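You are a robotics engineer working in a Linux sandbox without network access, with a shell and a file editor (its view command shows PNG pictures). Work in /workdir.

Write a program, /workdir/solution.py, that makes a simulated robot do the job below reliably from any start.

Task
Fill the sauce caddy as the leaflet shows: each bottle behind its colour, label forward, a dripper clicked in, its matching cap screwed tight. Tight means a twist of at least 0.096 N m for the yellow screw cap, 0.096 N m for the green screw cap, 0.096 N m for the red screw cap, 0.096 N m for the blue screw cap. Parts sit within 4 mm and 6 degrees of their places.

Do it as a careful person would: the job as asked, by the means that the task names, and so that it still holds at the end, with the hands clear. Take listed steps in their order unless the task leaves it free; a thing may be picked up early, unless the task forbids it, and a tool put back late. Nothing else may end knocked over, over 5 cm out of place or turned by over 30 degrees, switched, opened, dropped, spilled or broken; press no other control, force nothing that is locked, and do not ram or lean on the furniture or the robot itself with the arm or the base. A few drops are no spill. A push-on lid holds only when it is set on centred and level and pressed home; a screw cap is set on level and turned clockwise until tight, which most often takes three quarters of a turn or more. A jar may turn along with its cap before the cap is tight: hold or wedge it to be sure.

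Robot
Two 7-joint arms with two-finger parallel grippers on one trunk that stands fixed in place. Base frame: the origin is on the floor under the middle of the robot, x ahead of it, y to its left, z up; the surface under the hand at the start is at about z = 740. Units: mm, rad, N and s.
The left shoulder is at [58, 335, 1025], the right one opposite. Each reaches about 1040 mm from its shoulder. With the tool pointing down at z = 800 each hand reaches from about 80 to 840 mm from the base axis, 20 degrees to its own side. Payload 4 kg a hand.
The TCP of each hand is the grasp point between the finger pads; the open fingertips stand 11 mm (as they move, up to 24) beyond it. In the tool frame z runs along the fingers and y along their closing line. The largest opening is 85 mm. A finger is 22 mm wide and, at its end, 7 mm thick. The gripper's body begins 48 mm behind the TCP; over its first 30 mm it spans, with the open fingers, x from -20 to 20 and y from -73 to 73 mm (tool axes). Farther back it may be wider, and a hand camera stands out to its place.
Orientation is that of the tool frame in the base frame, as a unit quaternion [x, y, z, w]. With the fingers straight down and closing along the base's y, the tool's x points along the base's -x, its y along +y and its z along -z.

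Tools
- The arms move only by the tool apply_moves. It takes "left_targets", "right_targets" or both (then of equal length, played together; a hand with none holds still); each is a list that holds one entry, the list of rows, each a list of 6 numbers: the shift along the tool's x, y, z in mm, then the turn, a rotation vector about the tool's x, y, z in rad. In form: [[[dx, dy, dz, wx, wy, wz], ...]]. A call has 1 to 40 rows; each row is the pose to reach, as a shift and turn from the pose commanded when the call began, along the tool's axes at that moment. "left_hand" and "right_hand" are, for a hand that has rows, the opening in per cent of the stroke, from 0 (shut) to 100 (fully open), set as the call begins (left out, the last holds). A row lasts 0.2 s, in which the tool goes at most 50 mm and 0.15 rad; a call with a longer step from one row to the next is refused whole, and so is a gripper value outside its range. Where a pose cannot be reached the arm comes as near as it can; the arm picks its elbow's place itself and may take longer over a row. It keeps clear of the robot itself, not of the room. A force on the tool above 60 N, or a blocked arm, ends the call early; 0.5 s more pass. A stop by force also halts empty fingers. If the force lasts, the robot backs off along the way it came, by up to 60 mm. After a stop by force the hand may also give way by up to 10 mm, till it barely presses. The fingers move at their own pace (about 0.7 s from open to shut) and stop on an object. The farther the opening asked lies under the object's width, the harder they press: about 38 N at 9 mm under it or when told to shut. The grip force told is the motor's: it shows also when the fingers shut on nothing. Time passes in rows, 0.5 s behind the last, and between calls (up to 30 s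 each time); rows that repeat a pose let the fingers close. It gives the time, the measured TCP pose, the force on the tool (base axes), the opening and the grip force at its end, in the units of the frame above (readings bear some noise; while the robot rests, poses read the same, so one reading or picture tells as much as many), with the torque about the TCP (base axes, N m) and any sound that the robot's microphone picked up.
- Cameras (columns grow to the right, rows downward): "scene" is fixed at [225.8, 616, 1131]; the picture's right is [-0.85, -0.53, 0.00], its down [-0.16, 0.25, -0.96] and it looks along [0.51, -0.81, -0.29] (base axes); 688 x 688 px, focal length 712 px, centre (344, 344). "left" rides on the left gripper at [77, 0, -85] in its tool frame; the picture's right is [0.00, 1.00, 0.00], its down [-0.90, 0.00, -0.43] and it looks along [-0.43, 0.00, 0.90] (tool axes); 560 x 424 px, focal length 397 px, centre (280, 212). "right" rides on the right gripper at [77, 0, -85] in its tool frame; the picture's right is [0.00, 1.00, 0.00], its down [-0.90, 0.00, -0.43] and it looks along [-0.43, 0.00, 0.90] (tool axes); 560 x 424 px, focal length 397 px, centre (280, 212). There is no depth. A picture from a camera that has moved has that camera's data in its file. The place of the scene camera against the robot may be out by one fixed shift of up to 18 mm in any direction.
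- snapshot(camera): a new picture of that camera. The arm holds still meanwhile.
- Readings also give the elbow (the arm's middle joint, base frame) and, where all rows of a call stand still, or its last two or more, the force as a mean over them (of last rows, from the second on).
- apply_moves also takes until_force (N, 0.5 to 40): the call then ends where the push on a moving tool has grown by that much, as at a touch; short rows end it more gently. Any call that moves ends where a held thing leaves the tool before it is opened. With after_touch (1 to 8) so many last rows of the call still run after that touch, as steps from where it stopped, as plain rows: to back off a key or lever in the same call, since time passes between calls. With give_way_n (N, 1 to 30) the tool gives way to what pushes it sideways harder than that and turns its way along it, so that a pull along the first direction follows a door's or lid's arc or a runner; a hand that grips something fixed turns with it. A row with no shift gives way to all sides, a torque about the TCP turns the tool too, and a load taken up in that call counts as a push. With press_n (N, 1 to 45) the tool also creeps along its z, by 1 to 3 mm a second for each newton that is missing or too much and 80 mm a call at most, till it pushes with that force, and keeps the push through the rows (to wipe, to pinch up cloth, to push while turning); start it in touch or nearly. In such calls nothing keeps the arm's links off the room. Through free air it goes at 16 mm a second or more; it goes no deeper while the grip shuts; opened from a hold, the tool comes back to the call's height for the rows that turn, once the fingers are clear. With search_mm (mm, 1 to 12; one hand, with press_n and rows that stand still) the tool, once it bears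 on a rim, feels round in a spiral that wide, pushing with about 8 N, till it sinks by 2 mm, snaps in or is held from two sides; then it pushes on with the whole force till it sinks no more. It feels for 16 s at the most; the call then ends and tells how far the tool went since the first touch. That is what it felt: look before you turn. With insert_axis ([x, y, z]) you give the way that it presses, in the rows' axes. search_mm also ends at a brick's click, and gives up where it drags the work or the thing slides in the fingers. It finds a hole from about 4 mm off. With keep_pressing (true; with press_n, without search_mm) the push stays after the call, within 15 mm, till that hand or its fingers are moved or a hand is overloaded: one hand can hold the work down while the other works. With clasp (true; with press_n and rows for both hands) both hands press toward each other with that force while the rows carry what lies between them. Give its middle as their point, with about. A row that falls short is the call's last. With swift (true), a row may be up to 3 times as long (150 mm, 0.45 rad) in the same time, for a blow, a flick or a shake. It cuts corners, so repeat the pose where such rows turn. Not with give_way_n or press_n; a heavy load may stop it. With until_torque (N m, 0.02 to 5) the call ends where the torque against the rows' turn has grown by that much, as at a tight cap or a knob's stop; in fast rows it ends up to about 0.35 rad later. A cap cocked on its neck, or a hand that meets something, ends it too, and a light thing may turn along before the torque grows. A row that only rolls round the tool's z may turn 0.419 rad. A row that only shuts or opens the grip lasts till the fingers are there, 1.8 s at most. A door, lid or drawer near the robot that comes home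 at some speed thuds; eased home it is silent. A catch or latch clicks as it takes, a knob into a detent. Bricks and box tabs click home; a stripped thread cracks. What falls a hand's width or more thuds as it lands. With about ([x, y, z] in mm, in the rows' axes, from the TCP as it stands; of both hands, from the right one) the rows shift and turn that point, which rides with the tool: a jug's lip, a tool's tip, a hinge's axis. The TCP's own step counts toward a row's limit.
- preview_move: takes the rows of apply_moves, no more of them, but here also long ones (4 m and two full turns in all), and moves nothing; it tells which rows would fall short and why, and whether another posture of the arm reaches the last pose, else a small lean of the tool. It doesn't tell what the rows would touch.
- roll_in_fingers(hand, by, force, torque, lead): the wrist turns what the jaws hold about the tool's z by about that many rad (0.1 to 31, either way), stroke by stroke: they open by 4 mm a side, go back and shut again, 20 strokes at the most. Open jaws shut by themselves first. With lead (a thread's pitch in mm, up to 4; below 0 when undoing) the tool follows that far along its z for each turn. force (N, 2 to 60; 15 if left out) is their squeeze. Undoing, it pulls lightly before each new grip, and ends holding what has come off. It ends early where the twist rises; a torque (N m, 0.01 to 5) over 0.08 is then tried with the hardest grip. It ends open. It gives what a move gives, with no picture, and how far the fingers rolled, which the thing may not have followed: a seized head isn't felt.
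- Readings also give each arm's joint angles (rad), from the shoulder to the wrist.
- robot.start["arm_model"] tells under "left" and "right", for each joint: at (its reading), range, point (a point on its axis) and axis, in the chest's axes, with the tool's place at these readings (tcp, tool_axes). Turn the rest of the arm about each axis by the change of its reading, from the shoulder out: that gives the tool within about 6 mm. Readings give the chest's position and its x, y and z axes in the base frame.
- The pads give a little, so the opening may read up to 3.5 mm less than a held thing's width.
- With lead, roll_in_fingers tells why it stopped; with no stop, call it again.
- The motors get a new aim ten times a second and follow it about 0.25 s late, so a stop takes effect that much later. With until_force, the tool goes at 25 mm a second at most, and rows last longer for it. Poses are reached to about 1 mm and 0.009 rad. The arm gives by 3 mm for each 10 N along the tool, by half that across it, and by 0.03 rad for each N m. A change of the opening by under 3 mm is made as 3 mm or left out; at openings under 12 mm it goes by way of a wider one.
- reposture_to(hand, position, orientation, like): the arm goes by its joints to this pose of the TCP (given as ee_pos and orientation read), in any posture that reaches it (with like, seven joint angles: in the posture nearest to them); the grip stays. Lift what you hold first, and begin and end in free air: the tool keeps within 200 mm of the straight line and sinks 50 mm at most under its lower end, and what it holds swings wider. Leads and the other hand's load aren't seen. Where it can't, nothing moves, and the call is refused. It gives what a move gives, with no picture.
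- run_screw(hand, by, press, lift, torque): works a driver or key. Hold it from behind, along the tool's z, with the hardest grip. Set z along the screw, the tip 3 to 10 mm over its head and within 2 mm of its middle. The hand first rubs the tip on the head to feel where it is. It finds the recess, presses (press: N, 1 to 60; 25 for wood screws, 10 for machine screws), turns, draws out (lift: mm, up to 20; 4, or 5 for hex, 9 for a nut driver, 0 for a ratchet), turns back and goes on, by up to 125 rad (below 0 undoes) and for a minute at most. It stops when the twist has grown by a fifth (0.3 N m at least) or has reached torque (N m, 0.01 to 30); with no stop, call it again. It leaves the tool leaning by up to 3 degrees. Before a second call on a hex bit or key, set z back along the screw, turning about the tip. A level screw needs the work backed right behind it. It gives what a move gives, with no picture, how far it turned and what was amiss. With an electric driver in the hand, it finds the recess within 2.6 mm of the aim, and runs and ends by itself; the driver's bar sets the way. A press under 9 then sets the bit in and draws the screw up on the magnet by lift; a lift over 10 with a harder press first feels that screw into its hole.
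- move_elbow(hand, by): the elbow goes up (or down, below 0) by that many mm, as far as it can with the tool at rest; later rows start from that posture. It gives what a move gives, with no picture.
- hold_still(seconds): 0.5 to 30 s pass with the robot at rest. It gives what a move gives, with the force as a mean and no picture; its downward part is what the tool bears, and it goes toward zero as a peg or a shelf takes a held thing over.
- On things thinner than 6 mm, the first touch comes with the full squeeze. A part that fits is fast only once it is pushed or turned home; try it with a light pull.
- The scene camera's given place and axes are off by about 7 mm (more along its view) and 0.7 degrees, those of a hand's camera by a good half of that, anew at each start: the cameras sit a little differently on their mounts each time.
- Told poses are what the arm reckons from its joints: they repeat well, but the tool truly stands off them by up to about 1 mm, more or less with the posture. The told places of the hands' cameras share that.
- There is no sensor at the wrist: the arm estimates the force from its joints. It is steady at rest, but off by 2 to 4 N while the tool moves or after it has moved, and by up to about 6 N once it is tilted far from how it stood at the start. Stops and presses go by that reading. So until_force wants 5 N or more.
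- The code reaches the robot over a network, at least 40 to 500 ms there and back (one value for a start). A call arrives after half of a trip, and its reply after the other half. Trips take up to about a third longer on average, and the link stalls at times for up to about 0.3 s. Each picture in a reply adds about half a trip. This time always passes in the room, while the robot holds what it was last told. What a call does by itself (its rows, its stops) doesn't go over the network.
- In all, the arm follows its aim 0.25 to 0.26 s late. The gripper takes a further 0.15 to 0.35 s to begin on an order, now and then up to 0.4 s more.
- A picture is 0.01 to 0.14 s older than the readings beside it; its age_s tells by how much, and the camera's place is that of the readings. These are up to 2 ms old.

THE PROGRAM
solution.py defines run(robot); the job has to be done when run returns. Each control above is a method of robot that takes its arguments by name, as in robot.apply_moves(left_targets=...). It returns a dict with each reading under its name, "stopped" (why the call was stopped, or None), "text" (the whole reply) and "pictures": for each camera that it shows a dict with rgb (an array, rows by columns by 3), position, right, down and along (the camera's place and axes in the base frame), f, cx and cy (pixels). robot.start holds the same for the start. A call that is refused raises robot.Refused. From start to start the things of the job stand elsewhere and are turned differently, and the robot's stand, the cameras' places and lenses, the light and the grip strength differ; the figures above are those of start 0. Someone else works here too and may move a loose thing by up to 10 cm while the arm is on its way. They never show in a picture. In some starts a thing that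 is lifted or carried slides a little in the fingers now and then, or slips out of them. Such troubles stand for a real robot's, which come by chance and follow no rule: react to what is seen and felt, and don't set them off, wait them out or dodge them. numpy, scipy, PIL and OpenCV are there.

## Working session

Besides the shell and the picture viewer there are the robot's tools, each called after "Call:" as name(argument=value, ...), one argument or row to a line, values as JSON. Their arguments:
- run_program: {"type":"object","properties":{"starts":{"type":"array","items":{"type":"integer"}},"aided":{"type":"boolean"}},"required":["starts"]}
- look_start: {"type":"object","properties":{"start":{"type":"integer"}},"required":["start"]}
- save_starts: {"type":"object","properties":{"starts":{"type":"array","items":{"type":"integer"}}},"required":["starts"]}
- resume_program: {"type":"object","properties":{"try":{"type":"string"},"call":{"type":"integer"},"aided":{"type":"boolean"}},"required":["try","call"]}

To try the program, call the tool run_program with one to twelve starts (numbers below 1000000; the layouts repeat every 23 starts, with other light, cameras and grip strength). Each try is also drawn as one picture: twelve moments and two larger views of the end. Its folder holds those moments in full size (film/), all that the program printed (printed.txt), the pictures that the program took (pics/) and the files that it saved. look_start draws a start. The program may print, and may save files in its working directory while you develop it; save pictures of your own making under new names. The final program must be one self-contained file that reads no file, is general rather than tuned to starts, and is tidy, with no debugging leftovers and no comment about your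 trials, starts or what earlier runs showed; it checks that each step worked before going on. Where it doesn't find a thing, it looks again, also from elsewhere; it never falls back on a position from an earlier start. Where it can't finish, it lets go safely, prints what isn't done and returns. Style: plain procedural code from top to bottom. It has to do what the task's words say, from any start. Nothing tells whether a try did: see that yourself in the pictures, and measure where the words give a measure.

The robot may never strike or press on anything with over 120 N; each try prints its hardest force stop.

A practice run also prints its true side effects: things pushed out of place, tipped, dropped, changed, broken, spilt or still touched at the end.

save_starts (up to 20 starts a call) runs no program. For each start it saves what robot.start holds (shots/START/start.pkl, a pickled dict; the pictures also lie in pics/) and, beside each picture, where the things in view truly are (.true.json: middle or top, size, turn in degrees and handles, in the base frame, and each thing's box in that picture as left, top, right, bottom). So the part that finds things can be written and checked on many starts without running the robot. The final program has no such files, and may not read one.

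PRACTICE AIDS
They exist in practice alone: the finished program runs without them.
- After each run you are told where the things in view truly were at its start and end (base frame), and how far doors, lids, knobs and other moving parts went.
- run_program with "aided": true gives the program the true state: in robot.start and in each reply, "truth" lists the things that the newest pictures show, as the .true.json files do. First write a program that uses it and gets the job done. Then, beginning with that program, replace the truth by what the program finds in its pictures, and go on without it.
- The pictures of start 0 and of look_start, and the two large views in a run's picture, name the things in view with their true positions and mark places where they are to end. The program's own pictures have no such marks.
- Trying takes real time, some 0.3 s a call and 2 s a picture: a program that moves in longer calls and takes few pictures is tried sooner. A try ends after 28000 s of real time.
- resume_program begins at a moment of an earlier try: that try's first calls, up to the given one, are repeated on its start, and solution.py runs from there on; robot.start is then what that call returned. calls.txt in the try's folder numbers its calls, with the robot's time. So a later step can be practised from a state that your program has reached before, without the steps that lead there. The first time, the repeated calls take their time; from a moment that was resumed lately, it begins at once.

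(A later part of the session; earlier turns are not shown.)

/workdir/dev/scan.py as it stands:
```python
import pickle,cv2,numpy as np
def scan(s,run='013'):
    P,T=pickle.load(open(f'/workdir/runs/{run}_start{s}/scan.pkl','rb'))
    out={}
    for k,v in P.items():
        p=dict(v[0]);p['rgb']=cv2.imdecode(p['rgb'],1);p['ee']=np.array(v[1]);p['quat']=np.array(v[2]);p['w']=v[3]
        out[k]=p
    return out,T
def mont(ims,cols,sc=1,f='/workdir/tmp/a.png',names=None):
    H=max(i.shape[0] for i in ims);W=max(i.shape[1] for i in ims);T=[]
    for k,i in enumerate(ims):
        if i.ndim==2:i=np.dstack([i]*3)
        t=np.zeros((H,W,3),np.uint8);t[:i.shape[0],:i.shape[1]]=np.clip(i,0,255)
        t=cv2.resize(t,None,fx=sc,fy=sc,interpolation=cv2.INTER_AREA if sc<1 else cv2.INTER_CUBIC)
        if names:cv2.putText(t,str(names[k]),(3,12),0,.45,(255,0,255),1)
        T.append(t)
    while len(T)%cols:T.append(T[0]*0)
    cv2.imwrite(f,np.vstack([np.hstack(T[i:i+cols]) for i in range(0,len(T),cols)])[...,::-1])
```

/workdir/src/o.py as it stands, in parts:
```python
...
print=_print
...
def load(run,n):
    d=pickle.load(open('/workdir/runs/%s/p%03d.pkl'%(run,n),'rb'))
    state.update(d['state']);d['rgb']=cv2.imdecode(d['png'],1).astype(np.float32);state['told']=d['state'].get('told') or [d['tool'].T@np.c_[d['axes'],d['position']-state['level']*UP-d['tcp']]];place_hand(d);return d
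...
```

```bash
cd /workdir; sed -n 780,1110p src/main.py; cat src/devtail.py src/build.sh src/o.py src/sum.sh tmp/edlib.py
```

```text
def stand_bottle(robot, colour, place, yaw, tcp, tool):
    """Stand the held bottle on the table and note where it came to rest."""
    set_down(robot, tcp, tool)
    pic = look_from(robot, place, HOVER, natural_yaw(place), PITCHES[0])
    point = see_neck(pic, place, 0, 20)
    if point is None:
        raise RuntimeError(f"the {colour} bottle is not where it was set down")
    state["bottles"][colour] = (point, yaw + wrapped(see_square(pic, point, 0) - yaw, 90))


def seated_neck(robot, colour, yaw, pitch):
    """The axis of the bottle in a pocket, seen from straight above."""
    point = pocket(colour, 0)
    neck = see_neck(look_from(robot, point, HOVER + 10, yaw, pitch, 56), point, POCKET_FLOOR, 6)
    if neck is None:
        raise RuntimeError(f"the {colour} bottle was not seen in its pocket")
    note("seated", colour, neck - point)  #D
    return neck


def place_bottle(robot, colour):
    """Carry a bottle into its pocket. If it has shifted in the fingers and won't go in, stand it back."""
    pitch = pocket_pitch(colour)
    measure_pocket(robot, colour, pitch)
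    label = state["bottles"][colour][1]
    point = reach_for_bottle(robot, colour, "bottle", label, pitch)
    pic = look(robot)
    neck = see_neck(pic, point, 0, 8)
    if neck is None:
        raise RuntimeError("the gripped bottle was not seen")
    foot = (at_height(neck, 0) - pic["tcp"]) @ pic["tool"] * [1, 0, 1]
    note("foot", foot)  #D
    yaw = state["caddy"][1]
    follow_caddy(robot, colour, look_from(robot, pocket(colour, 0) - 190 * heading(yaw), TRANSIT, yaw, pitch))
    note("carried", truth(colour + "-label"), tool_pose()[0])  #D
    tool = attitude(state["caddy"][1], pitch)
    seat = pocket(colour, POCKET_FLOOR) - tool @ foot
    travel(robot, at_height(seat, TRANSIT), tool)
    if not lower_into(robot, seat, tool, CADDY_TOP - POCKET_FLOOR + 5, 20, NUDGES[:5]):
        print(f"The {colour} bottle did not go into its pocket; taking it anew.")
        look(robot)  #D
        stand_bottle(robot, colour, point, label, *state["held"]["from"])
        return
    if tool_pose()[0][2] > seat[2] + 3:
        lower_to_touch(robot, 35, 12)
        note("pushed", tool_pose()[0] - seat)  #D
    release(robot, 50)
    state["stage"][colour] = "bottle in"
    seated_neck(robot, colour, state["caddy"][1], pitch)


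def neck_room(point, yaw, posts):
    tcp, tool = grip_point("neck", point, yaw), attitude(yaw, PITCHES[0])
    if not (reachable(tcp, tool) and reachable(at_height(tcp, TRANSIT), tool)):
        return -99
    return clearance(tcp, tool, GRIPS["neck"][2], posts) - 4


def move_bottle_aside(robot):
    """Carry a bottle that cannot be gripped as it stands, by its neck, to a place where it can."""
    best = None
    for colour, (point, yaw) in state["bottles"].items():
        posts = table_posts(point)
        picks = [y for y in range(-40, 61, 10) if neck_room(point, y, posts) > 0]
        for place in level_grid(np.array([670, -230, 0]), (100, 100), 20).reshape(-1, 3):
            if min(apart(place, post) - post[2] for post in posts) < 42:
                continue
            for pick in picks:
                turn = np.clip(-yaw, -30 - pick, 55 - pick)
                cost = apart(place, point) / 10 + abs(yaw + turn) + abs(pick + turn / 2 - natural_yaw(point)) / 5
                if (best is None or cost < best[0]) and neck_room(place, pick + turn, posts) > 0 \
                        and body_room(colour, place, np.clip(yaw + turn, -40, 50), posts) > 8:
                    best = (cost, colour, place, pick, turn)
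    if best is None:
        raise RuntimeError("there is no room to grip a bottle")
    _, colour, place, pick, turn = best
    note("aside", best)  #D
    yaw = state["bottles"][colour][1]
    reach_for_bottle(robot, colour, "neck", pick, PITCHES[0])
    stand_bottle(robot, colour, place, yaw + turn, grip_point("neck", place, pick + turn),
                 attitude(pick + turn, PITCHES[0]))


def seat_bottles(robot):
    """Seat the bottles one by one, always the one next that leaves the hand the most room."""
    failures = 0
    for _ in range(30):
        todo = [colour for colour in COLOURS if state["stage"][colour] == "loose"]
        if not todo or failures > 9:
            return
        try:
            if not state["bottles"]:
                find_bottles(robot, todo, failures)
            room = {colour: placing_room(colour) for colour in state["bottles"]}
            note("room", room)  #D
            colour = max(room, key=room.get)
            if room[colour] < 0:
                move_bottle_aside(robot)
            else:
                place_bottle(robot, colour)
        except (RuntimeError, robot.Refused) as reason:
            print("Trying again:", reason)
            failures += 1
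            let_go(robot)
            state["bottles"] = {}


# ---------------------------------------------------------------- drippers and caps

def neck_approach(colour):
    """The lean and the span of yaws with which the hand can work on a seated bottle's top."""
    for pitch in PITCHES:
        yaws = [yaw for yaw in state["caddy"][1] + np.arange(-16, 56, 2)
                if all(reachable(pocket(colour, z) - 6 * heading(yaw), attitude(yaw, pitch)) for z in (145, TRANSIT))]
        if yaws and yaws[-1] - yaws[0] >= 50:
            return pitch, yaws[0], yaws[-1]
    raise RuntimeError(f"the {colour} bottle is out of reach")


def see_held(pic, outline, point):
    """The middle of the held cap's or dripper's top in the tool frame, and its apparent scale."""
    seen = see_round(pic, outline, point, 6, 0.3, 0.25)
    if not seen:
        raise RuntimeError("the part was not seen where the fingers should hold it")
    return (seen[0] - pic["tcp"]) @ pic["tool"], seen[1]


def pick_small_part(robot, kind, known, pitch):
    """Grip the cap or dripper near a known place; gives the middle of its top in the tool frame, and its scale."""
    outline = CAP if kind == "cap" else NOZZLE
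    posts = [post for post in table_posts(known) if post[3] > 20]
    posts += [post for colour in COLOURS for post in bottle_posts(pocket(colour, 0), POCKET_FLOOR + 21)]
    options = {yaw: min(clearance(grip_point(kind, known, yaw), attitude(yaw, pitch), GRIPS[kind][2], posts), 10)
               - abs(yaw - natural_yaw(known)) / 50 for yaw in range(-45, 76, 5)
               if reachable(grip_point(kind, known, yaw), attitude(yaw, pitch))}
    yaw = max(options, key=options.get, default=None)
    if yaw is None or options[yaw] < 0.5:
        raise RuntimeError(f"there is no room to grip the {kind}")
    note("pick", kind, known, yaw, options[yaw])  #D
    tool = attitude(yaw, pitch)
    seen = see_round(look_from(robot, known, 130, yaw, pitch, GRIPS[kind][2]), outline, known, 10, 0.5)
    if not seen:
        raise RuntimeError(f"the {kind} is not where it was")
    move(robot, at_height(grip_point(kind, seen[0], yaw), 90), tool)
    settle(robot, grip_point(kind, seen[0], yaw), tool)
    if not see_round(look(robot), outline, seen[0], 2.5, 0.3):
        raise RuntimeError(f"the {kind} is not between the fingers")
    take(robot, kind)
    return see_held(look(robot), outline, seen[0])


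def bring_over(robot, outline, top, goal, tool):
    """Carry the held part's top to a goal, and see how it sits in the fingers now."""
    travel(robot, at_height(goal - tool @ top, TRANSIT), tool)
    settle(robot, goal - tool @ top, tool)
    pic = look(robot)
    note("carried", len(outline), (tool @ (see_held(pic, outline, pic["tcp"] + pic["tool"] @ top)[0] - top)) @ yaw_matrix(yaw_of(tool)), [(t["name"], t["centre"], t["tilt"]) for t in DEV["truth"] if t["centre"][2] > 878], pic["tcp"])  #D
    return see_held(pic, outline, pic["tcp"] + pic["tool"] @ top)


def reach_for_top(robot, kind, colour, yaw, pitch):
    """Bring the open fingers round the dripper or cap that is on a bottle; gives its top, and that in the tool frame."""
    outline, z, base = (CAP, CAP_TOP + 3, CAP_HEIGHT) if kind == "cap" else (NOZZLE, DRIPPER_TOP, DRIPPER_IN_STAND)
    pic = look_from(robot, pocket(colour, z), HOVER + 20, yaw, pitch, GRIPS[kind][2])
    seen = see_round(pic, outline, pocket(colour, z), 8, 0.5)
    if not seen:
        raise RuntimeError(f"the {kind} on the {colour} bottle was not seen")
    point, tool = true_place(pic, *seen) if kind == "cap" else seen[0], attitude(yaw, pitch)
    tcp = grip_point(kind, point, yaw) + (point[2] - base) * UP
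    move(robot, at_height(tcp, HOVER + 20), tool)
    settle(robot, tcp, tool)
    return point, (point - tcp) @ tool


def press_home(robot, yaw):
    """Push down harder step by step; tell whether a click was heard."""
    start = state["aim"]
    way = -UP - 0.08 * heading(yaw)
    clicked = False
    for depth in range(14, 70, 6):
        reply = play(robot, state["aim"], line(state["aim"], (start[0] + depth * way, start[1]), 3))
        clicked = "heard: snap" in reply["text"] or "heard: click" in reply["text"]
        note("press", depth, tool_pose()[0] - start[0], reply["right_ft_force"], clicked)  #D
        if clicked or np.linalg.norm(reply["right_ft_force"]) > 46:
            break
    play(robot, state["aim"], line(state["aim"], start, 8))
    return clicked


def set_dripper_on(robot, colour, yaw, pitch):
    if not state["drippers"]:
        raise RuntimeError("no dripper was found")
    tool = attitude(yaw, pitch)
    neck = seated_neck(robot, colour, yaw, pitch)
    known = min(state["drippers"], key=lambda point: apart(point, neck))
    top, _ = pick_small_part(robot, "dripper", known, pitch)
    state["drippers"] = [point for point in state["drippers"] if point is not known]
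    top, _ = bring_over(robot, NOZZLE, top, at_height(neck, NECK_TOP + DRIPPER_LENGTH + 9), tool)
    if not lower_into(robot, at_height(neck, DRIPPER_TOP + 1.5) - tool @ top, tool, 11, 3.5):
        raise RuntimeError(f"the dripper did not enter the {colour} bottle")
    state["stage"][colour] = "dripper on"


def fit_dripper(robot, colour):
    pitch, low, high = neck_approach(colour)
    yaw = (low + high) / 2
    if state["stage"][colour] == "dripper on":
        reach_for_top(robot, "dripper", colour, yaw, pitch)
        take(robot, "dripper")
    else:
        set_dripper_on(robot, colour, yaw, pitch)
    state["held"] = None
    clicked = press_home(robot, yaw)
    release(robot, GRIPS["dripper"][2])
    if not clicked:
        raise RuntimeError(f"the dripper did not click into the {colour} bottle")
    state["stage"][colour] = "dripper in"


def set_cap_on(robot, colour, yaw, pitch):
    """Set a bottle's cap level on its thread; gives the cap's top, and that in the tool frame."""
    if colour not in state["caps"]:
        raise RuntimeError(f"the {colour} cap was not found")
    tool = attitude(yaw, pitch)
    point = pocket(colour, DRIPPER_TOP)
    seen = see_round(look_from(robot, point, HOVER + 15, yaw, pitch, 56), NOZZLE, point, 7, 0.4)
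    if not seen:
        raise RuntimeError(f"the dripper of the {colour} bottle was not seen")
    gripped, gripped_scale = pick_small_part(robot, "cap", state["caps"][colour], pitch)
    del state["caps"][colour]
    top, scale = bring_over(robot, CAP, gripped, at_height(seen[0], NECK_TOP + CAP_HEIGHT + 12), tool)
    note("carried scale", scale / gripped_scale)  #D
    if np.linalg.norm(top - gripped) > 0.5 or abs(scale / gripped_scale - 1) > 0.02:
        raise RuntimeError(f"the {colour} cap has slid in the fingers and may not be level")
    start = at_height(seen[0], THREAD_START)
    if not lower_into(robot, start - tool @ top, tool, 12, 3.5):
        raise RuntimeError(f"the {colour} cap did not go onto its neck")
    state["held"], state["stage"][colour] = None, "cap on"
    return start, top


def swing(robot, origin, point, top, pitch, yaws):
    """Turn the hand from one yaw to another about an upright axis, with a cap's top at a point on it."""
    tools = [attitude(yaw, pitch) for yaw in np.linspace(*yaws, int(abs(yaws[1] - yaws[0]) / 7.5) + 2)[1:]]
    play(robot, origin, [(point - tool @ top, tool) for tool in tools])


def twist_felt():
    """The twist against a clockwise turn, in N m, from the torque reading and from how far the wrist gives."""
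    lag = Rotation.from_matrix(tool_pose()[1] @ state["aim"][1].T).as_rotvec()[2]
    return (state["reply"]["right_ft_torque"][2] + lag / 0.03) / 2


def screw_cap(robot, colour):
    """Turn a cap stroke by stroke until it is down and the fingers, which limit the twist, slip round it."""
    pitch, low, high = neck_approach(colour)
    if state["stage"][colour] == "cap on":
        point, top = reach_for_top(robot, "cap", colour, high, pitch)
    else:
        point, top = set_cap_on(robot, colour, high, pitch)
    middle, span = (low + high) / 2, high - low
    free_strokes = int(np.ceil(THREAD_TURN / span))
    twists = []
    while True:
        set_fingers(robot, SCREW_GRIP)
        for yaws in ((high, middle), (middle, low)):
            point[2] = max(point[2] - THREAD_PITCH * span / 720, CAP_TOP)
            swing(robot, state["aim"], point - 1.5 * UP, top, pitch, yaws)
            twists.append(twist_felt())
        note("stroke", len(twists) // 2 * span, np.array(twists[-2:]), tool_pose()[0] + tool_pose()[1] @ top - point, state["reply"]["right_ft_force"], state["reply"]["right_finger_force"])  #D
        set_fingers(robot, GRIPS["cap"][2] - 4)
        rise_in_twist = np.mean(twists[-4:]) - np.mean(twists[:2 * free_strokes - 4])
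        strokes = len(twists) // 2
        if strokes > free_strokes + 6 or strokes > free_strokes and rise_in_twist > TIGHT:
            break
        swing(robot, tool_pose(), point, top, pitch, (low, middle))
        tuck_elbow(robot, 70)
        swing(robot, tool_pose(), point, top, pitch, (middle, high))
    pic = look(robot)
    seen = see_round(pic, CAP, point, 4, 0.3)
    note("cap done", colour, strokes, free_strokes, rise_in_twist, true_place(pic, *seen) if seen else None, truth(colour + " screw"))  #D
    move(robot, tool_pose()[0] + 25 * UP, step=15)
    if not seen or true_place(pic, *seen)[2] > CAP_TOP + 3:
        raise RuntimeError(f"the {colour} cap is not screwed down")
    state["stage"][colour] = "cap tight"


# ---------------------------------------------------------------- the job

def try_step(robot, step, colour):
    """Do one step on one bottle; after a failure, let go, look over the table anew and try again."""
    for attempt in range(6):
        try:
            if attempt:
                look_again(robot, attempt)
            step(robot, colour)
            return
        except (RuntimeError, robot.Refused) as reason:
            print("Trying again:", reason)
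            let_go(robot)


def run(robot):
    state.update(reply=robot.start, level=740.0, mount=np.zeros(6), eye=np.array([77.0, 0, -85]), told=[],
                 held=None, topped=False, bottles={}, caps={}, drippers=[], stage=dict.fromkeys(COLOURS, "loose"))
    get_ready(robot)
    for attempt in range(4):
        try:
            explore(robot, attempt)
            break
        except (RuntimeError, robot.Refused) as reason:
            print("Looking again:", reason)
    else:
        print("Nothing is done: the caddy could not be found and measured.")
        return
    seat_bottles(robot)
    state.update(topped=True, bottles={})
    for before, step in (("bottle in", fit_dripper), ("dripper in", screw_cap)):
        for colour in COLOURS:
            if state["stage"][colour] == before:
                try_step(robot, step, colour)
    let_go(robot)
    left = {colour: stage for colour, stage in state["stage"].items() if stage != "cap tight"}
    for colour, stage in left.items():
        print(f"Not done: the {colour} bottle got no further than '{stage}'.")
    if not left:
        print("Done: four bottles are in their pockets, with drippers clicked in and caps tight.")


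import pickle, time
np.set_printoptions(precision=2, suppress=True, linewidth=250, legacy='1.25')
PICS = []
LOG = open('notes.txt', 'w')
DEV = {'n': 0, 'truth': []}
def fmt(a):
    if isinstance(a, (float, np.floating)): return '%.3f' % a
    if isinstance(a, (tuple, list)): return '(' + ' '.join(fmt(b) for b in a) + ')'
    if isinstance(a, dict): return ' '.join(k + ':' + fmt(b) for k, b in a.items())
    return str(a)
def note(*a):
    LOG.write('%d/%d ' % (DEV['n'], len(PICS) - 1) + ' '.join(fmt(b) for b in a) + '\n'); LOG.flush()
def truth(n):
    return [(t['centre'], t['yaw'], t['tilt']) for t in DEV['truth'] if n in t['name']]
def keep(pic):
    PICS.append(pic)
    if len(PICS) > 3: PICS[-4] = None
    d = {k: v for k, v in pic.items() if k not in ('rgb', 'clear')}
    d['png'] = cv2.imencode('.png', pic['rgb'].astype(np.uint8))[1]
    d['state'] = {k: v for k, v in state.items() if k not in ('reply', 'survey')}
    d['truth'] = DEV['truth']; d['call'] = DEV['n']
    pickle.dump(d, open('p%03d.pkl' % (len(PICS) - 1), 'wb'))
class Spy:
    def __init__(s, r): s.r = r; s.start = r.start; s.Refused = r.Refused; s.f = open('moves.txt', 'w')
    def __getattr__(s, name):
        def f(**k):
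            DEV['n'] += 1
            r = getattr(s.r, name)(**k)
            if r.get('truth'): DEV['truth'] = r['truth']
            if 'right_ee_pos' in r:
                extra = [l for l in r['text'].split('\n') if not l.startswith(('left', 'right', 'chest', 'clock', 'truth', 'stopped', 'hardest', 'stops so'))]
                s.f.write('%d %s t%s %s F%s T%s w%s %s J%s E%s %s %s\n' % (DEV['n'], name[:5], r['clock'], r['right_ee_pos'], r['right_ft_force'], r['right_ft_torque'], r['right_gripper_width'], r['right_finger_force'], r['right_joint angles'], r['right_elbow'], r['stopped'] or '', extra or '')); s.f.flush()
                if extra: note('EXTRA', ' | '.join(extra)[:200])
            return r
        return f
_print = print
def print(*a):
    note('PRINT', *a); _print(*a)
_run = run
def run(robot):
    t = time.time()
    _run(Spy(robot))
    _print('calls', DEV['n'], 'pics', len(PICS), 'clock', state['reply']['clock'], 'real', round(time.time() - t))
#!/bin/bash
cd /workdir/src
if [ "$1" = final ]; then grep -v '#D$' main.py > ../solution.py; else cat main.py devtail.py > ../solution.py; fi
python -m py_compile ../solution.py
import sys,os,pickle,glob
sys.path.insert(0,'/workdir/dev')
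from scan import scan,mont
os.chdir('/workdir/tmp')
exec(open('/workdir/src/main.py').read())
exec(open('/workdir/src/devtail.py').read())
os.chdir('/workdir')
VERB=[True]
def note(*a):
    if VERB[0]:_print('  ',' '.join(fmt(b) for b in a))
print=_print
def reset():state.update(level=740.0, mount=np.zeros(6), eye=np.array([77.0, 0, -85]), held=None,topped=False, bottles={}, caps={}, drippers=[],wood=np.zeros(3))
def scanpics(s):
    P,T=scan(s);out={}
    for k,raw in P.items():
        l,_,r=np.linalg.svd(np.array([raw["right"], raw["down"], raw["along"]], float).T)
        pic={"rgb": np.asarray(raw["rgb"], np.float32), "position": np.array(raw["position"], float),"axes": l@r, "f": raw["f"], "centre": np.array([raw["cx"], raw["cy"]]) - 0.5,"tcp": raw['ee']-740*UP, "tool": Rotation.from_quat(raw['quat']).as_matrix(), "opening": raw['w']}
        state['told']=[pic['tool'].T@np.c_[pic['axes'],pic['position']-740*UP-pic['tcp']]];place_hand(pic);out[k]=pic
    return out,T
def load(run,n):
    d=pickle.load(open('/workdir/runs/%s/p%03d.pkl'%(run,n),'rb'))
    state.update(d['state']);d['rgb']=cv2.imdecode(d['png'],1).astype(np.float32);state['told']=d['state'].get('told') or [d['tool'].T@np.c_[d['axes'],d['position']-state['level']*UP-d['tcp']]];place_hand(d);return d
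def show(run,ns,cols=3,sc=1,crop=None):
    ims=[load(run,n)['rgb'] for n in ns]
    if crop:ims=[i[crop[0]:crop[1],crop[2]:crop[3]] for i in ims]
    mont(ims,cols,sc,names=list(ns))
#!/bin/bash
# short digest of a run's notes
for r in "$@"; do echo "== $r"; grep -E 'PRINT|ELBOW|aside|room|into|pushed|carried|cap done|calibrate|seated|True$|EXTRA' /workdir/runs/$r/notes.txt | grep -v 'heard: snap' | cut -c1-${W:-170}; done
s=open('/workdir/src/main.py').read()
def sub(a,b):
    global s
    assert s.count(a)==1,(s.count(a),a)
    s=s.replace(a,b)
def cut(a,b,new):
    global s
    assert s.count(a)==1,(s.count(a),a)
    i=s.index(a);j=s.index(b,i) if b else len(s)
    s=s[:i]+new+s[j:]
def save():open('/workdir/src/main.py','w').write(s)
```

```bash
cd /workdir; for r in runs/015_start{2,3} runs/016_start{4,5,7,8,10,11}; do echo == $r; grep -E 'into cap|carried 48' $r/notes.txt | cut -c1-170 | sed 's/(yellow screw cap/Y/;s/(green screw cap/G/;s/(red screw cap/R/;s/(blue screw cap/B/' | awk '{ if ($2=="into") print "   ",$4,$5,$7,$8,$9,$10,$11; else print }'; done | head -150
```

```text
== runs/015_start2
306/65 carried 48 [ 0.18  0.66 -0.12] (Y (795.000 103.000 894.000) 1)) [791.5   98.2  175.54]
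    0 0 [ 0.1 -0.14 0.53] (-0.500
462/80 carried 48 [-0.28  0.38 -0.02] (G (791.000 35.000 895.000) 0)) [787.8   31.   175.84]
    0 0 [-0.18 0.53 0.72] (-1.700 0.600
574/86 carried 48 [-0.06  0.22  1.07] (R (787.000 -34.000 895.000) 1)) [782.9  -38.6  175.84]
    0 0 [0.65 0.48 1.78] (-0.300 0.600
686/92 carried 48 [ 0.09  0.63 -0.21] (B (783.000 -102.000 894.000) 0)) [ 780.   -106.4   175.54]
    0 0 [0.59 0.09 0.89] (-0.500 0.700
== runs/015_start3
306/65 carried 48 [-0.36 -0.04  0.77] (Y (786.000 130.000 895.000) 1)) [782.3  127.5  175.96]
    0 0 [ 0.23 -0.31 0.98] (-1.200
437/71 carried 48 [ 0.77 -0.74 -0.11] (G (783.000 63.000 895.000) 0)) [778.7   59.6  176.36]
    0 0 [0.4 0. 0.4] (-0.200 1.000
486/82 carried 48 [ 0.79 -0.15  0.34] (G (783.000 64.000 894.000) 0)) [778.9   60.1  174.96]
    0 0 [0.18 0.28 0.85] (0.100 1.400
598/88 carried 48 [ 0.15 -0.39 -0.12] (R (779.000 -5.000 895.000) 1)) [775.1   -8.1  176.56]
    0 0 [0.09 0.43 0.62] (-0.800 0.800
710/94 carried 48 [ 0.76 -0.08  0.45] (B (774.000 -73.000 896.000) 0)) [770.5  -76.3  176.16]
    0 0 [-0.18 0.23 1.05] (-1.000 0.500
== runs/016_start4
327/68 carried 48 [-0.04  0.02  0.  ] (Y (786.000 133.000 895.000) 0)) [783.79 127.72 176.11]
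    (0 0) [ 0.07 -0.29 7.82] (1.200
    (-1 0) [-0.13 -0.29 7.82] (1.100 -0.200
    (1 0) [0.27 0.61 7.22] (1.700 1.300
    (0 1) [-1.43 0.11 7.32] (2.800 2.400
    (0 -1) [ 0.77 -0.19 9.92] (2.000
    (-2 0) [-0.13 -1.59 9.92] (2.500 1.300
    (2 0) [0.17 1.91 8.92] (1.000 0.700
    (-3 0) [-1.43 -2.59 10.12] (1.800 -0.500
    (3 0) [1.37 2.91 9.92] (2.600 1.000
    (1 0) [0.67 1.31 7.72] (1.200 0.100
    (0 0) [ 0.1 0.4 -0.1] (0.000
408/79 carried 48 [-0.48  0.02 -0.  ] (Y (786.000 133.000 896.000) 1)) [784.11 127.5  176.89]
    (0 0) [ 0.45 -0.27 7.78] (1.400
    (-1 0) [-0.75 -0.27 0.68] (2.000 0.900
530/85 carried 48 [-0.08  0.06  0.  ] (G (799.000 64.000 895.000) 0)) [796.77  59.01 176.27]
    (0 0) [-0.53 0.23 0.36] (1.800 3.100
642/91 carried 48 [-0.1   0.12 -0.  ] (R (811.000 -2.000 895.000) 1)) [808.95  -7.69 176.17]
    (0 0) [ 0.22 -0.51 8.14] (1.400
    (-1 0) [-0.18 -1.81 8.04] (1.100 0.500
    (1 0) [ 0.42 2.19 10.04] (1.700
    (0 1) [-0.18 0.29 0.54] (2.900 1.500
763/97 carried 48 [0.03 0.04 0.  ] (B (824.000 -68.000 895.000) 0)) [821.76 -73.67 176.36]
    (0 0) [-0.44 -0.21 0.7 ] (0.300
== runs/016_start5
318/68 carried 48 [-0.11  0.07 -0.  ] (Y (774.000 111.000 895.000) 0)) [770.41 106.78 176.38]
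    (0 0) [0.21 0.02 7.55] (-0.500 3.100
    (-1 0) [-0.99 -0.18 0.05] (-0.200 3.500
440/74 carried 48 [-0.07  0.03  0.  ] (G (774.000 44.000 896.000) 1)) [770.78  40.52 176.28]
    (0 0) [-0. -0.42 7.45] (-1.800 0.800
    (-1 0) [-1.7 -0.42 7.65] (0.000 2.700
    (1 0) [1.1 1.48 9.75] (0.100 1.200
    (0 1) [-1.2 -0.02 0.05] (0.100 2.200
561/80 carried 48 [-0.13  0.05 -0.  ] (R (773.000 -24.000 895.000) 0)) [769.87 -28.2  175.78]
    (0 0) [-0.11 -0.33 0.19] (-0.700 1.800
673/86 carried 48 [-0.21 -0.11  0.  ] (B (773.000 -93.000 896.000) 0)) [770.61 -96.59 177.78]
    (0 0) [-0.09 0.04 0.37] (-0.200 1.900
== runs/016_start7
321/68 carried 48 [-0.    0.05 -0.  ] (Y (781.000 113.000 896.000) 0)) [778.67 107.17 175.9 ]
    (0 0) [0.15 0.08 7.19] (-2.400 0.500
    (-1 0) [-0.45 -0.32 -0.11] (-2.100 1.400
436/74 carried 48 [-0.1   0.18 -0.  ] (G (793.000 48.000 895.000) 1)) [791.1   42.37 175.79]
    (0 0) [ 0.12 -0.27 0.14] (-3.100
548/80 carried 48 [-0.05  0.22  0.  ] (R (807.000 -20.000 895.000) 1)) [803.91 -26.65 176.08]
    (0 0) [1. 0.29 7.63] (-4.000 2.000
    (-1 0) [-0.2 -1.41 0.43] (-2.600 1.900
662/86 carried 48 [-2.61  0.04  0.  ] (B (818.000 -88.000 896.000) 4)) [815.93 -92.59 175.18]
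    (0 0) [-0.1 0.3 0. ] (-3.800
711/97 carried 48 [ 0.05  0.17 -0.  ] (B (818.000 -86.000 896.000) 0)) [815.45 -92.54 175.69]
    (0 0) [ 0.22 -0.34 -0.32] (-3.000
== runs/016_start8
320/68 carried 48 [-0.08  0.3  -0.  ] (Y (779.000 132.000 895.000) 0)) [775.76 127.04 176.16]
    (0 0) [-0.44 0.43 0.66] (-1.900 -0.500
452/74 carried 48 [-0.07  0.11 -0.  ] (G (776.000 64.000 895.000) 0)) [772.97  60.   176.35]
    (0 0) [ 0.28 -0.01 7.51] (-1.400
    (-1 0) [-0.22 0.09 0.71] (-1.000 -0.400
567/80 carried 48 [-0.01  0.02  0.  ] (R (773.000 -3.000 895.000) 0)) [769.08  -8.65 176.15]
    (0 0) [0.25 0.53 0.7 ] (-1.000
679/86 carried 48 [-0.16  0.11 -0.  ] (B (770.000 -71.000 895.000) 0)) [767.05 -75.89 175.47]
    (0 0) [-0.27 0.11 0.79] (-2.800 -0.600
== runs/016_start10
324/68 carried 48 [ 0.05  0.15 -0.  ] (Y (776.000 135.000 895.000) 0)) [775.26 129.46 175.74]
    (0 0) [-0.22 0.59 7.79] (1.300 0.300
    (-1 0) [-0.62 -1.21 8.79] (-0.100 0.600
    (1 0) [0.28 0.59 0.39] (-0.400 1.700
442/74 carried 48 [-0.02  0.09 -0.  ] (G (792.000 69.000 894.000) 0)) [790.17  62.45 175.64]
    (0 0) [0.4 0.85 0.38] (1.500 1.400
554/80 carried 48 [ 0.07 -0.02  0.  ] (R (807.000 2.000 896.000) 1)) [805.89  -3.67 177.14]
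    (0 0) [-0.44 0.07 0.3 ] (1.900
665/86 carried 48 [0.11 0.07 0.  ] (B (825.000 -63.000 896.000) 0)) [822.9  -69.81 177.02]
    (0 0) [0.1 0.49 0.32] (1.700 0.000
== runs/016_start11
319/68 carried 48 [0.14 0.   0.  ] (Y (758.000 154.000 895.000) 0)) [754.98 149.14 176.87]
    (0 0) [-0.1 -0.12 8.13] (-2.400 0.200
    (-1 0) [-0.7 -1.02 0.53] (-0.700 1.000
447/74 carried 48 [-0.01 -0.01 -0.  ] (G (759.000 85.000 894.000) 0)) [756.43  80.02 175.86]
    (0 0) [-0.3 -0.19 0.92] (-2.000 0.700
559/80 carried 48 [-1.13  0.03 -0.  ] (R (760.000 16.000 895.000) 0)) [756.65  12.23 176.46]
    (0 0) [0.2 0.5 0.5] (-2.000 0.000
610/91 carried 48 [ 0.01 -0.04 -0.  ] (R (760.000 17.000 895.000) 0)) [757.14  12.95 176.15]
    (0 0) [-0.57 -0.65 0.64] (-1.300 -1.100
722/97 carried 48 [-0.08  0.06  0.  ] (B (761.000 -51.000 894.000) 0)) [757.83 -55.03 175.54]
    (0 0) [-0.25 -0.68 0.84] (-1.300 1.300
```

```bash
cd /workdir; grep -E 'PRINT' runs/016_start9/notes.txt | head -30; python - <<'E'
exec(open('/workdir/src/o.py').read())
d=load('016_start5',70)
for t in d['truth']: print(t)
E
```

```text
133/36 PRINT Trying again: the yellow bottle is not where it was
162/46 PRINT Trying again: the yellow bottle is not where it was
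191/56 PRINT Trying again: the yellow bottle is not where it was
221/66 PRINT Trying again: the yellow bottle is not where it was
250/76 PRINT Trying again: the yellow bottle is not where it was
279/86 PRINT Trying again: the yellow bottle is not where it was
309/96 PRINT Trying again: the yellow bottle is not where it was
338/106 PRINT Trying again: the yellow bottle is not where it was
367/116 PRINT Trying again: the yellow bottle is not where it was
397/126 PRINT Trying again: the yellow bottle is not where it was
826/159 PRINT Not done: the yellow bottle got no further than 'loose'.
{'name': 'sauce caddy', 'centre': [765.0, 10.0, 758.0], 'size': [290.0, 110.0, 36.0], 'yaw': -90.0, 'tilt': 0, 'foot_top_z': [740.0, 776.0]}
{'name': 'yellow-label bottle', 'centre': [773.0, 112.0, 808.0], 'size': [42.0, 42.0, 116.0], 'yaw': -92.0, 'tilt': 0, 'foot_top_z': [750.0, 866.0]}
{'name': 'green-label bottle', 'centre': [772.0, 45.0, 808.0], 'size': [42.0, 42.0, 116.0], 'yaw': -90.0, 'tilt': 0, 'foot_top_z': [750.0, 866.0]}
{'name': 'red-label bottle', 'centre': [773.0, -24.0, 808.0], 'size': [42.0, 42.0, 116.0], 'yaw': -89.0, 'tilt': 0, 'foot_top_z': [750.0, 866.0]}
{'name': 'blue-label bottle', 'centre': [773.0, -92.0, 808.0], 'size': [42.0, 42.0, 116.0], 'yaw': -90.0, 'tilt': 0, 'foot_top_z': [750.0, 866.0]}
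{'name': 'white dripper', 'centre': [773.0, 112.0, 870.0], 'size': [19.0, 19.0, 24.0], 'yaw': -5.0, 'tilt': 0, 'foot_top_z': [858.0, 882.0]}
{'name': 'yellow screw cap', 'centre': [773.0, 112.0, 869.0], 'size': [29.0, 29.0, 34.0], 'yaw': 38.0, 'tilt': 0, 'foot_top_z': [852.0, 886.0]}
{'name': 'white dripper', 'centre': [773.0, -92.0, 870.0], 'size': [19.0, 19.0, 24.0], 'yaw': -10.0, 'tilt': 0, 'foot_top_z': [858.0, 882.0]}
{'name': 'green screw cap', 'centre': [601.0, -78.0, 757.0], 'size': [29.0, 29.0, 34.0], 'yaw': 6.0, 'tilt': 0, 'foot_top_z': [740.0, 774.0]}
{'name': 'white dripper', 'centre': [772.0, 45.0, 870.0], 'size': [19.0, 19.0, 24.0], 'yaw': -10.0, 'tilt': 0, 'foot_top_z': [858.0, 882.0]}
{'name': 'red screw cap', 'centre': [557.0, 136.0, 757.0], 'size': [29.0, 29.0, 34.0], 'yaw': -1.0, 'tilt': 0, 'foot_top_z': [740.0, 774.0]}
{'name': 'white dripper', 'centre': [773.0, -24.0, 870.0], 'size': [19.0, 19.0, 24.0], 'yaw': 2.0, 'tilt': 0, 'foot_top_z': [858.0, 882.0]}
{'name': 'blue screw cap', 'centre': [568.0, -25.0, 757.0], 'size': [29.0, 29.0, 34.0], 'yaw': 15.0, 'tilt': 0, 'foot_top_z': [740.0, 774.0]}
{'name': 'dripper stand', 'centre': [638.0, 62.0, 748.0], 'size': [190.0, 40.0, 16.0], 'yaw': -95.0, 'tilt': 0, 'foot_top_z': [740.0, 756.0]}
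{'name': 'sauce caddy leaflet', 'centre': [993.0, -34.0, 873.0], 'size': [420.0, 193.0, 265.0], 'yaw': -85.0, 'tilt': 0, 'foot_top_z': [740.0, 1005.0]}
```

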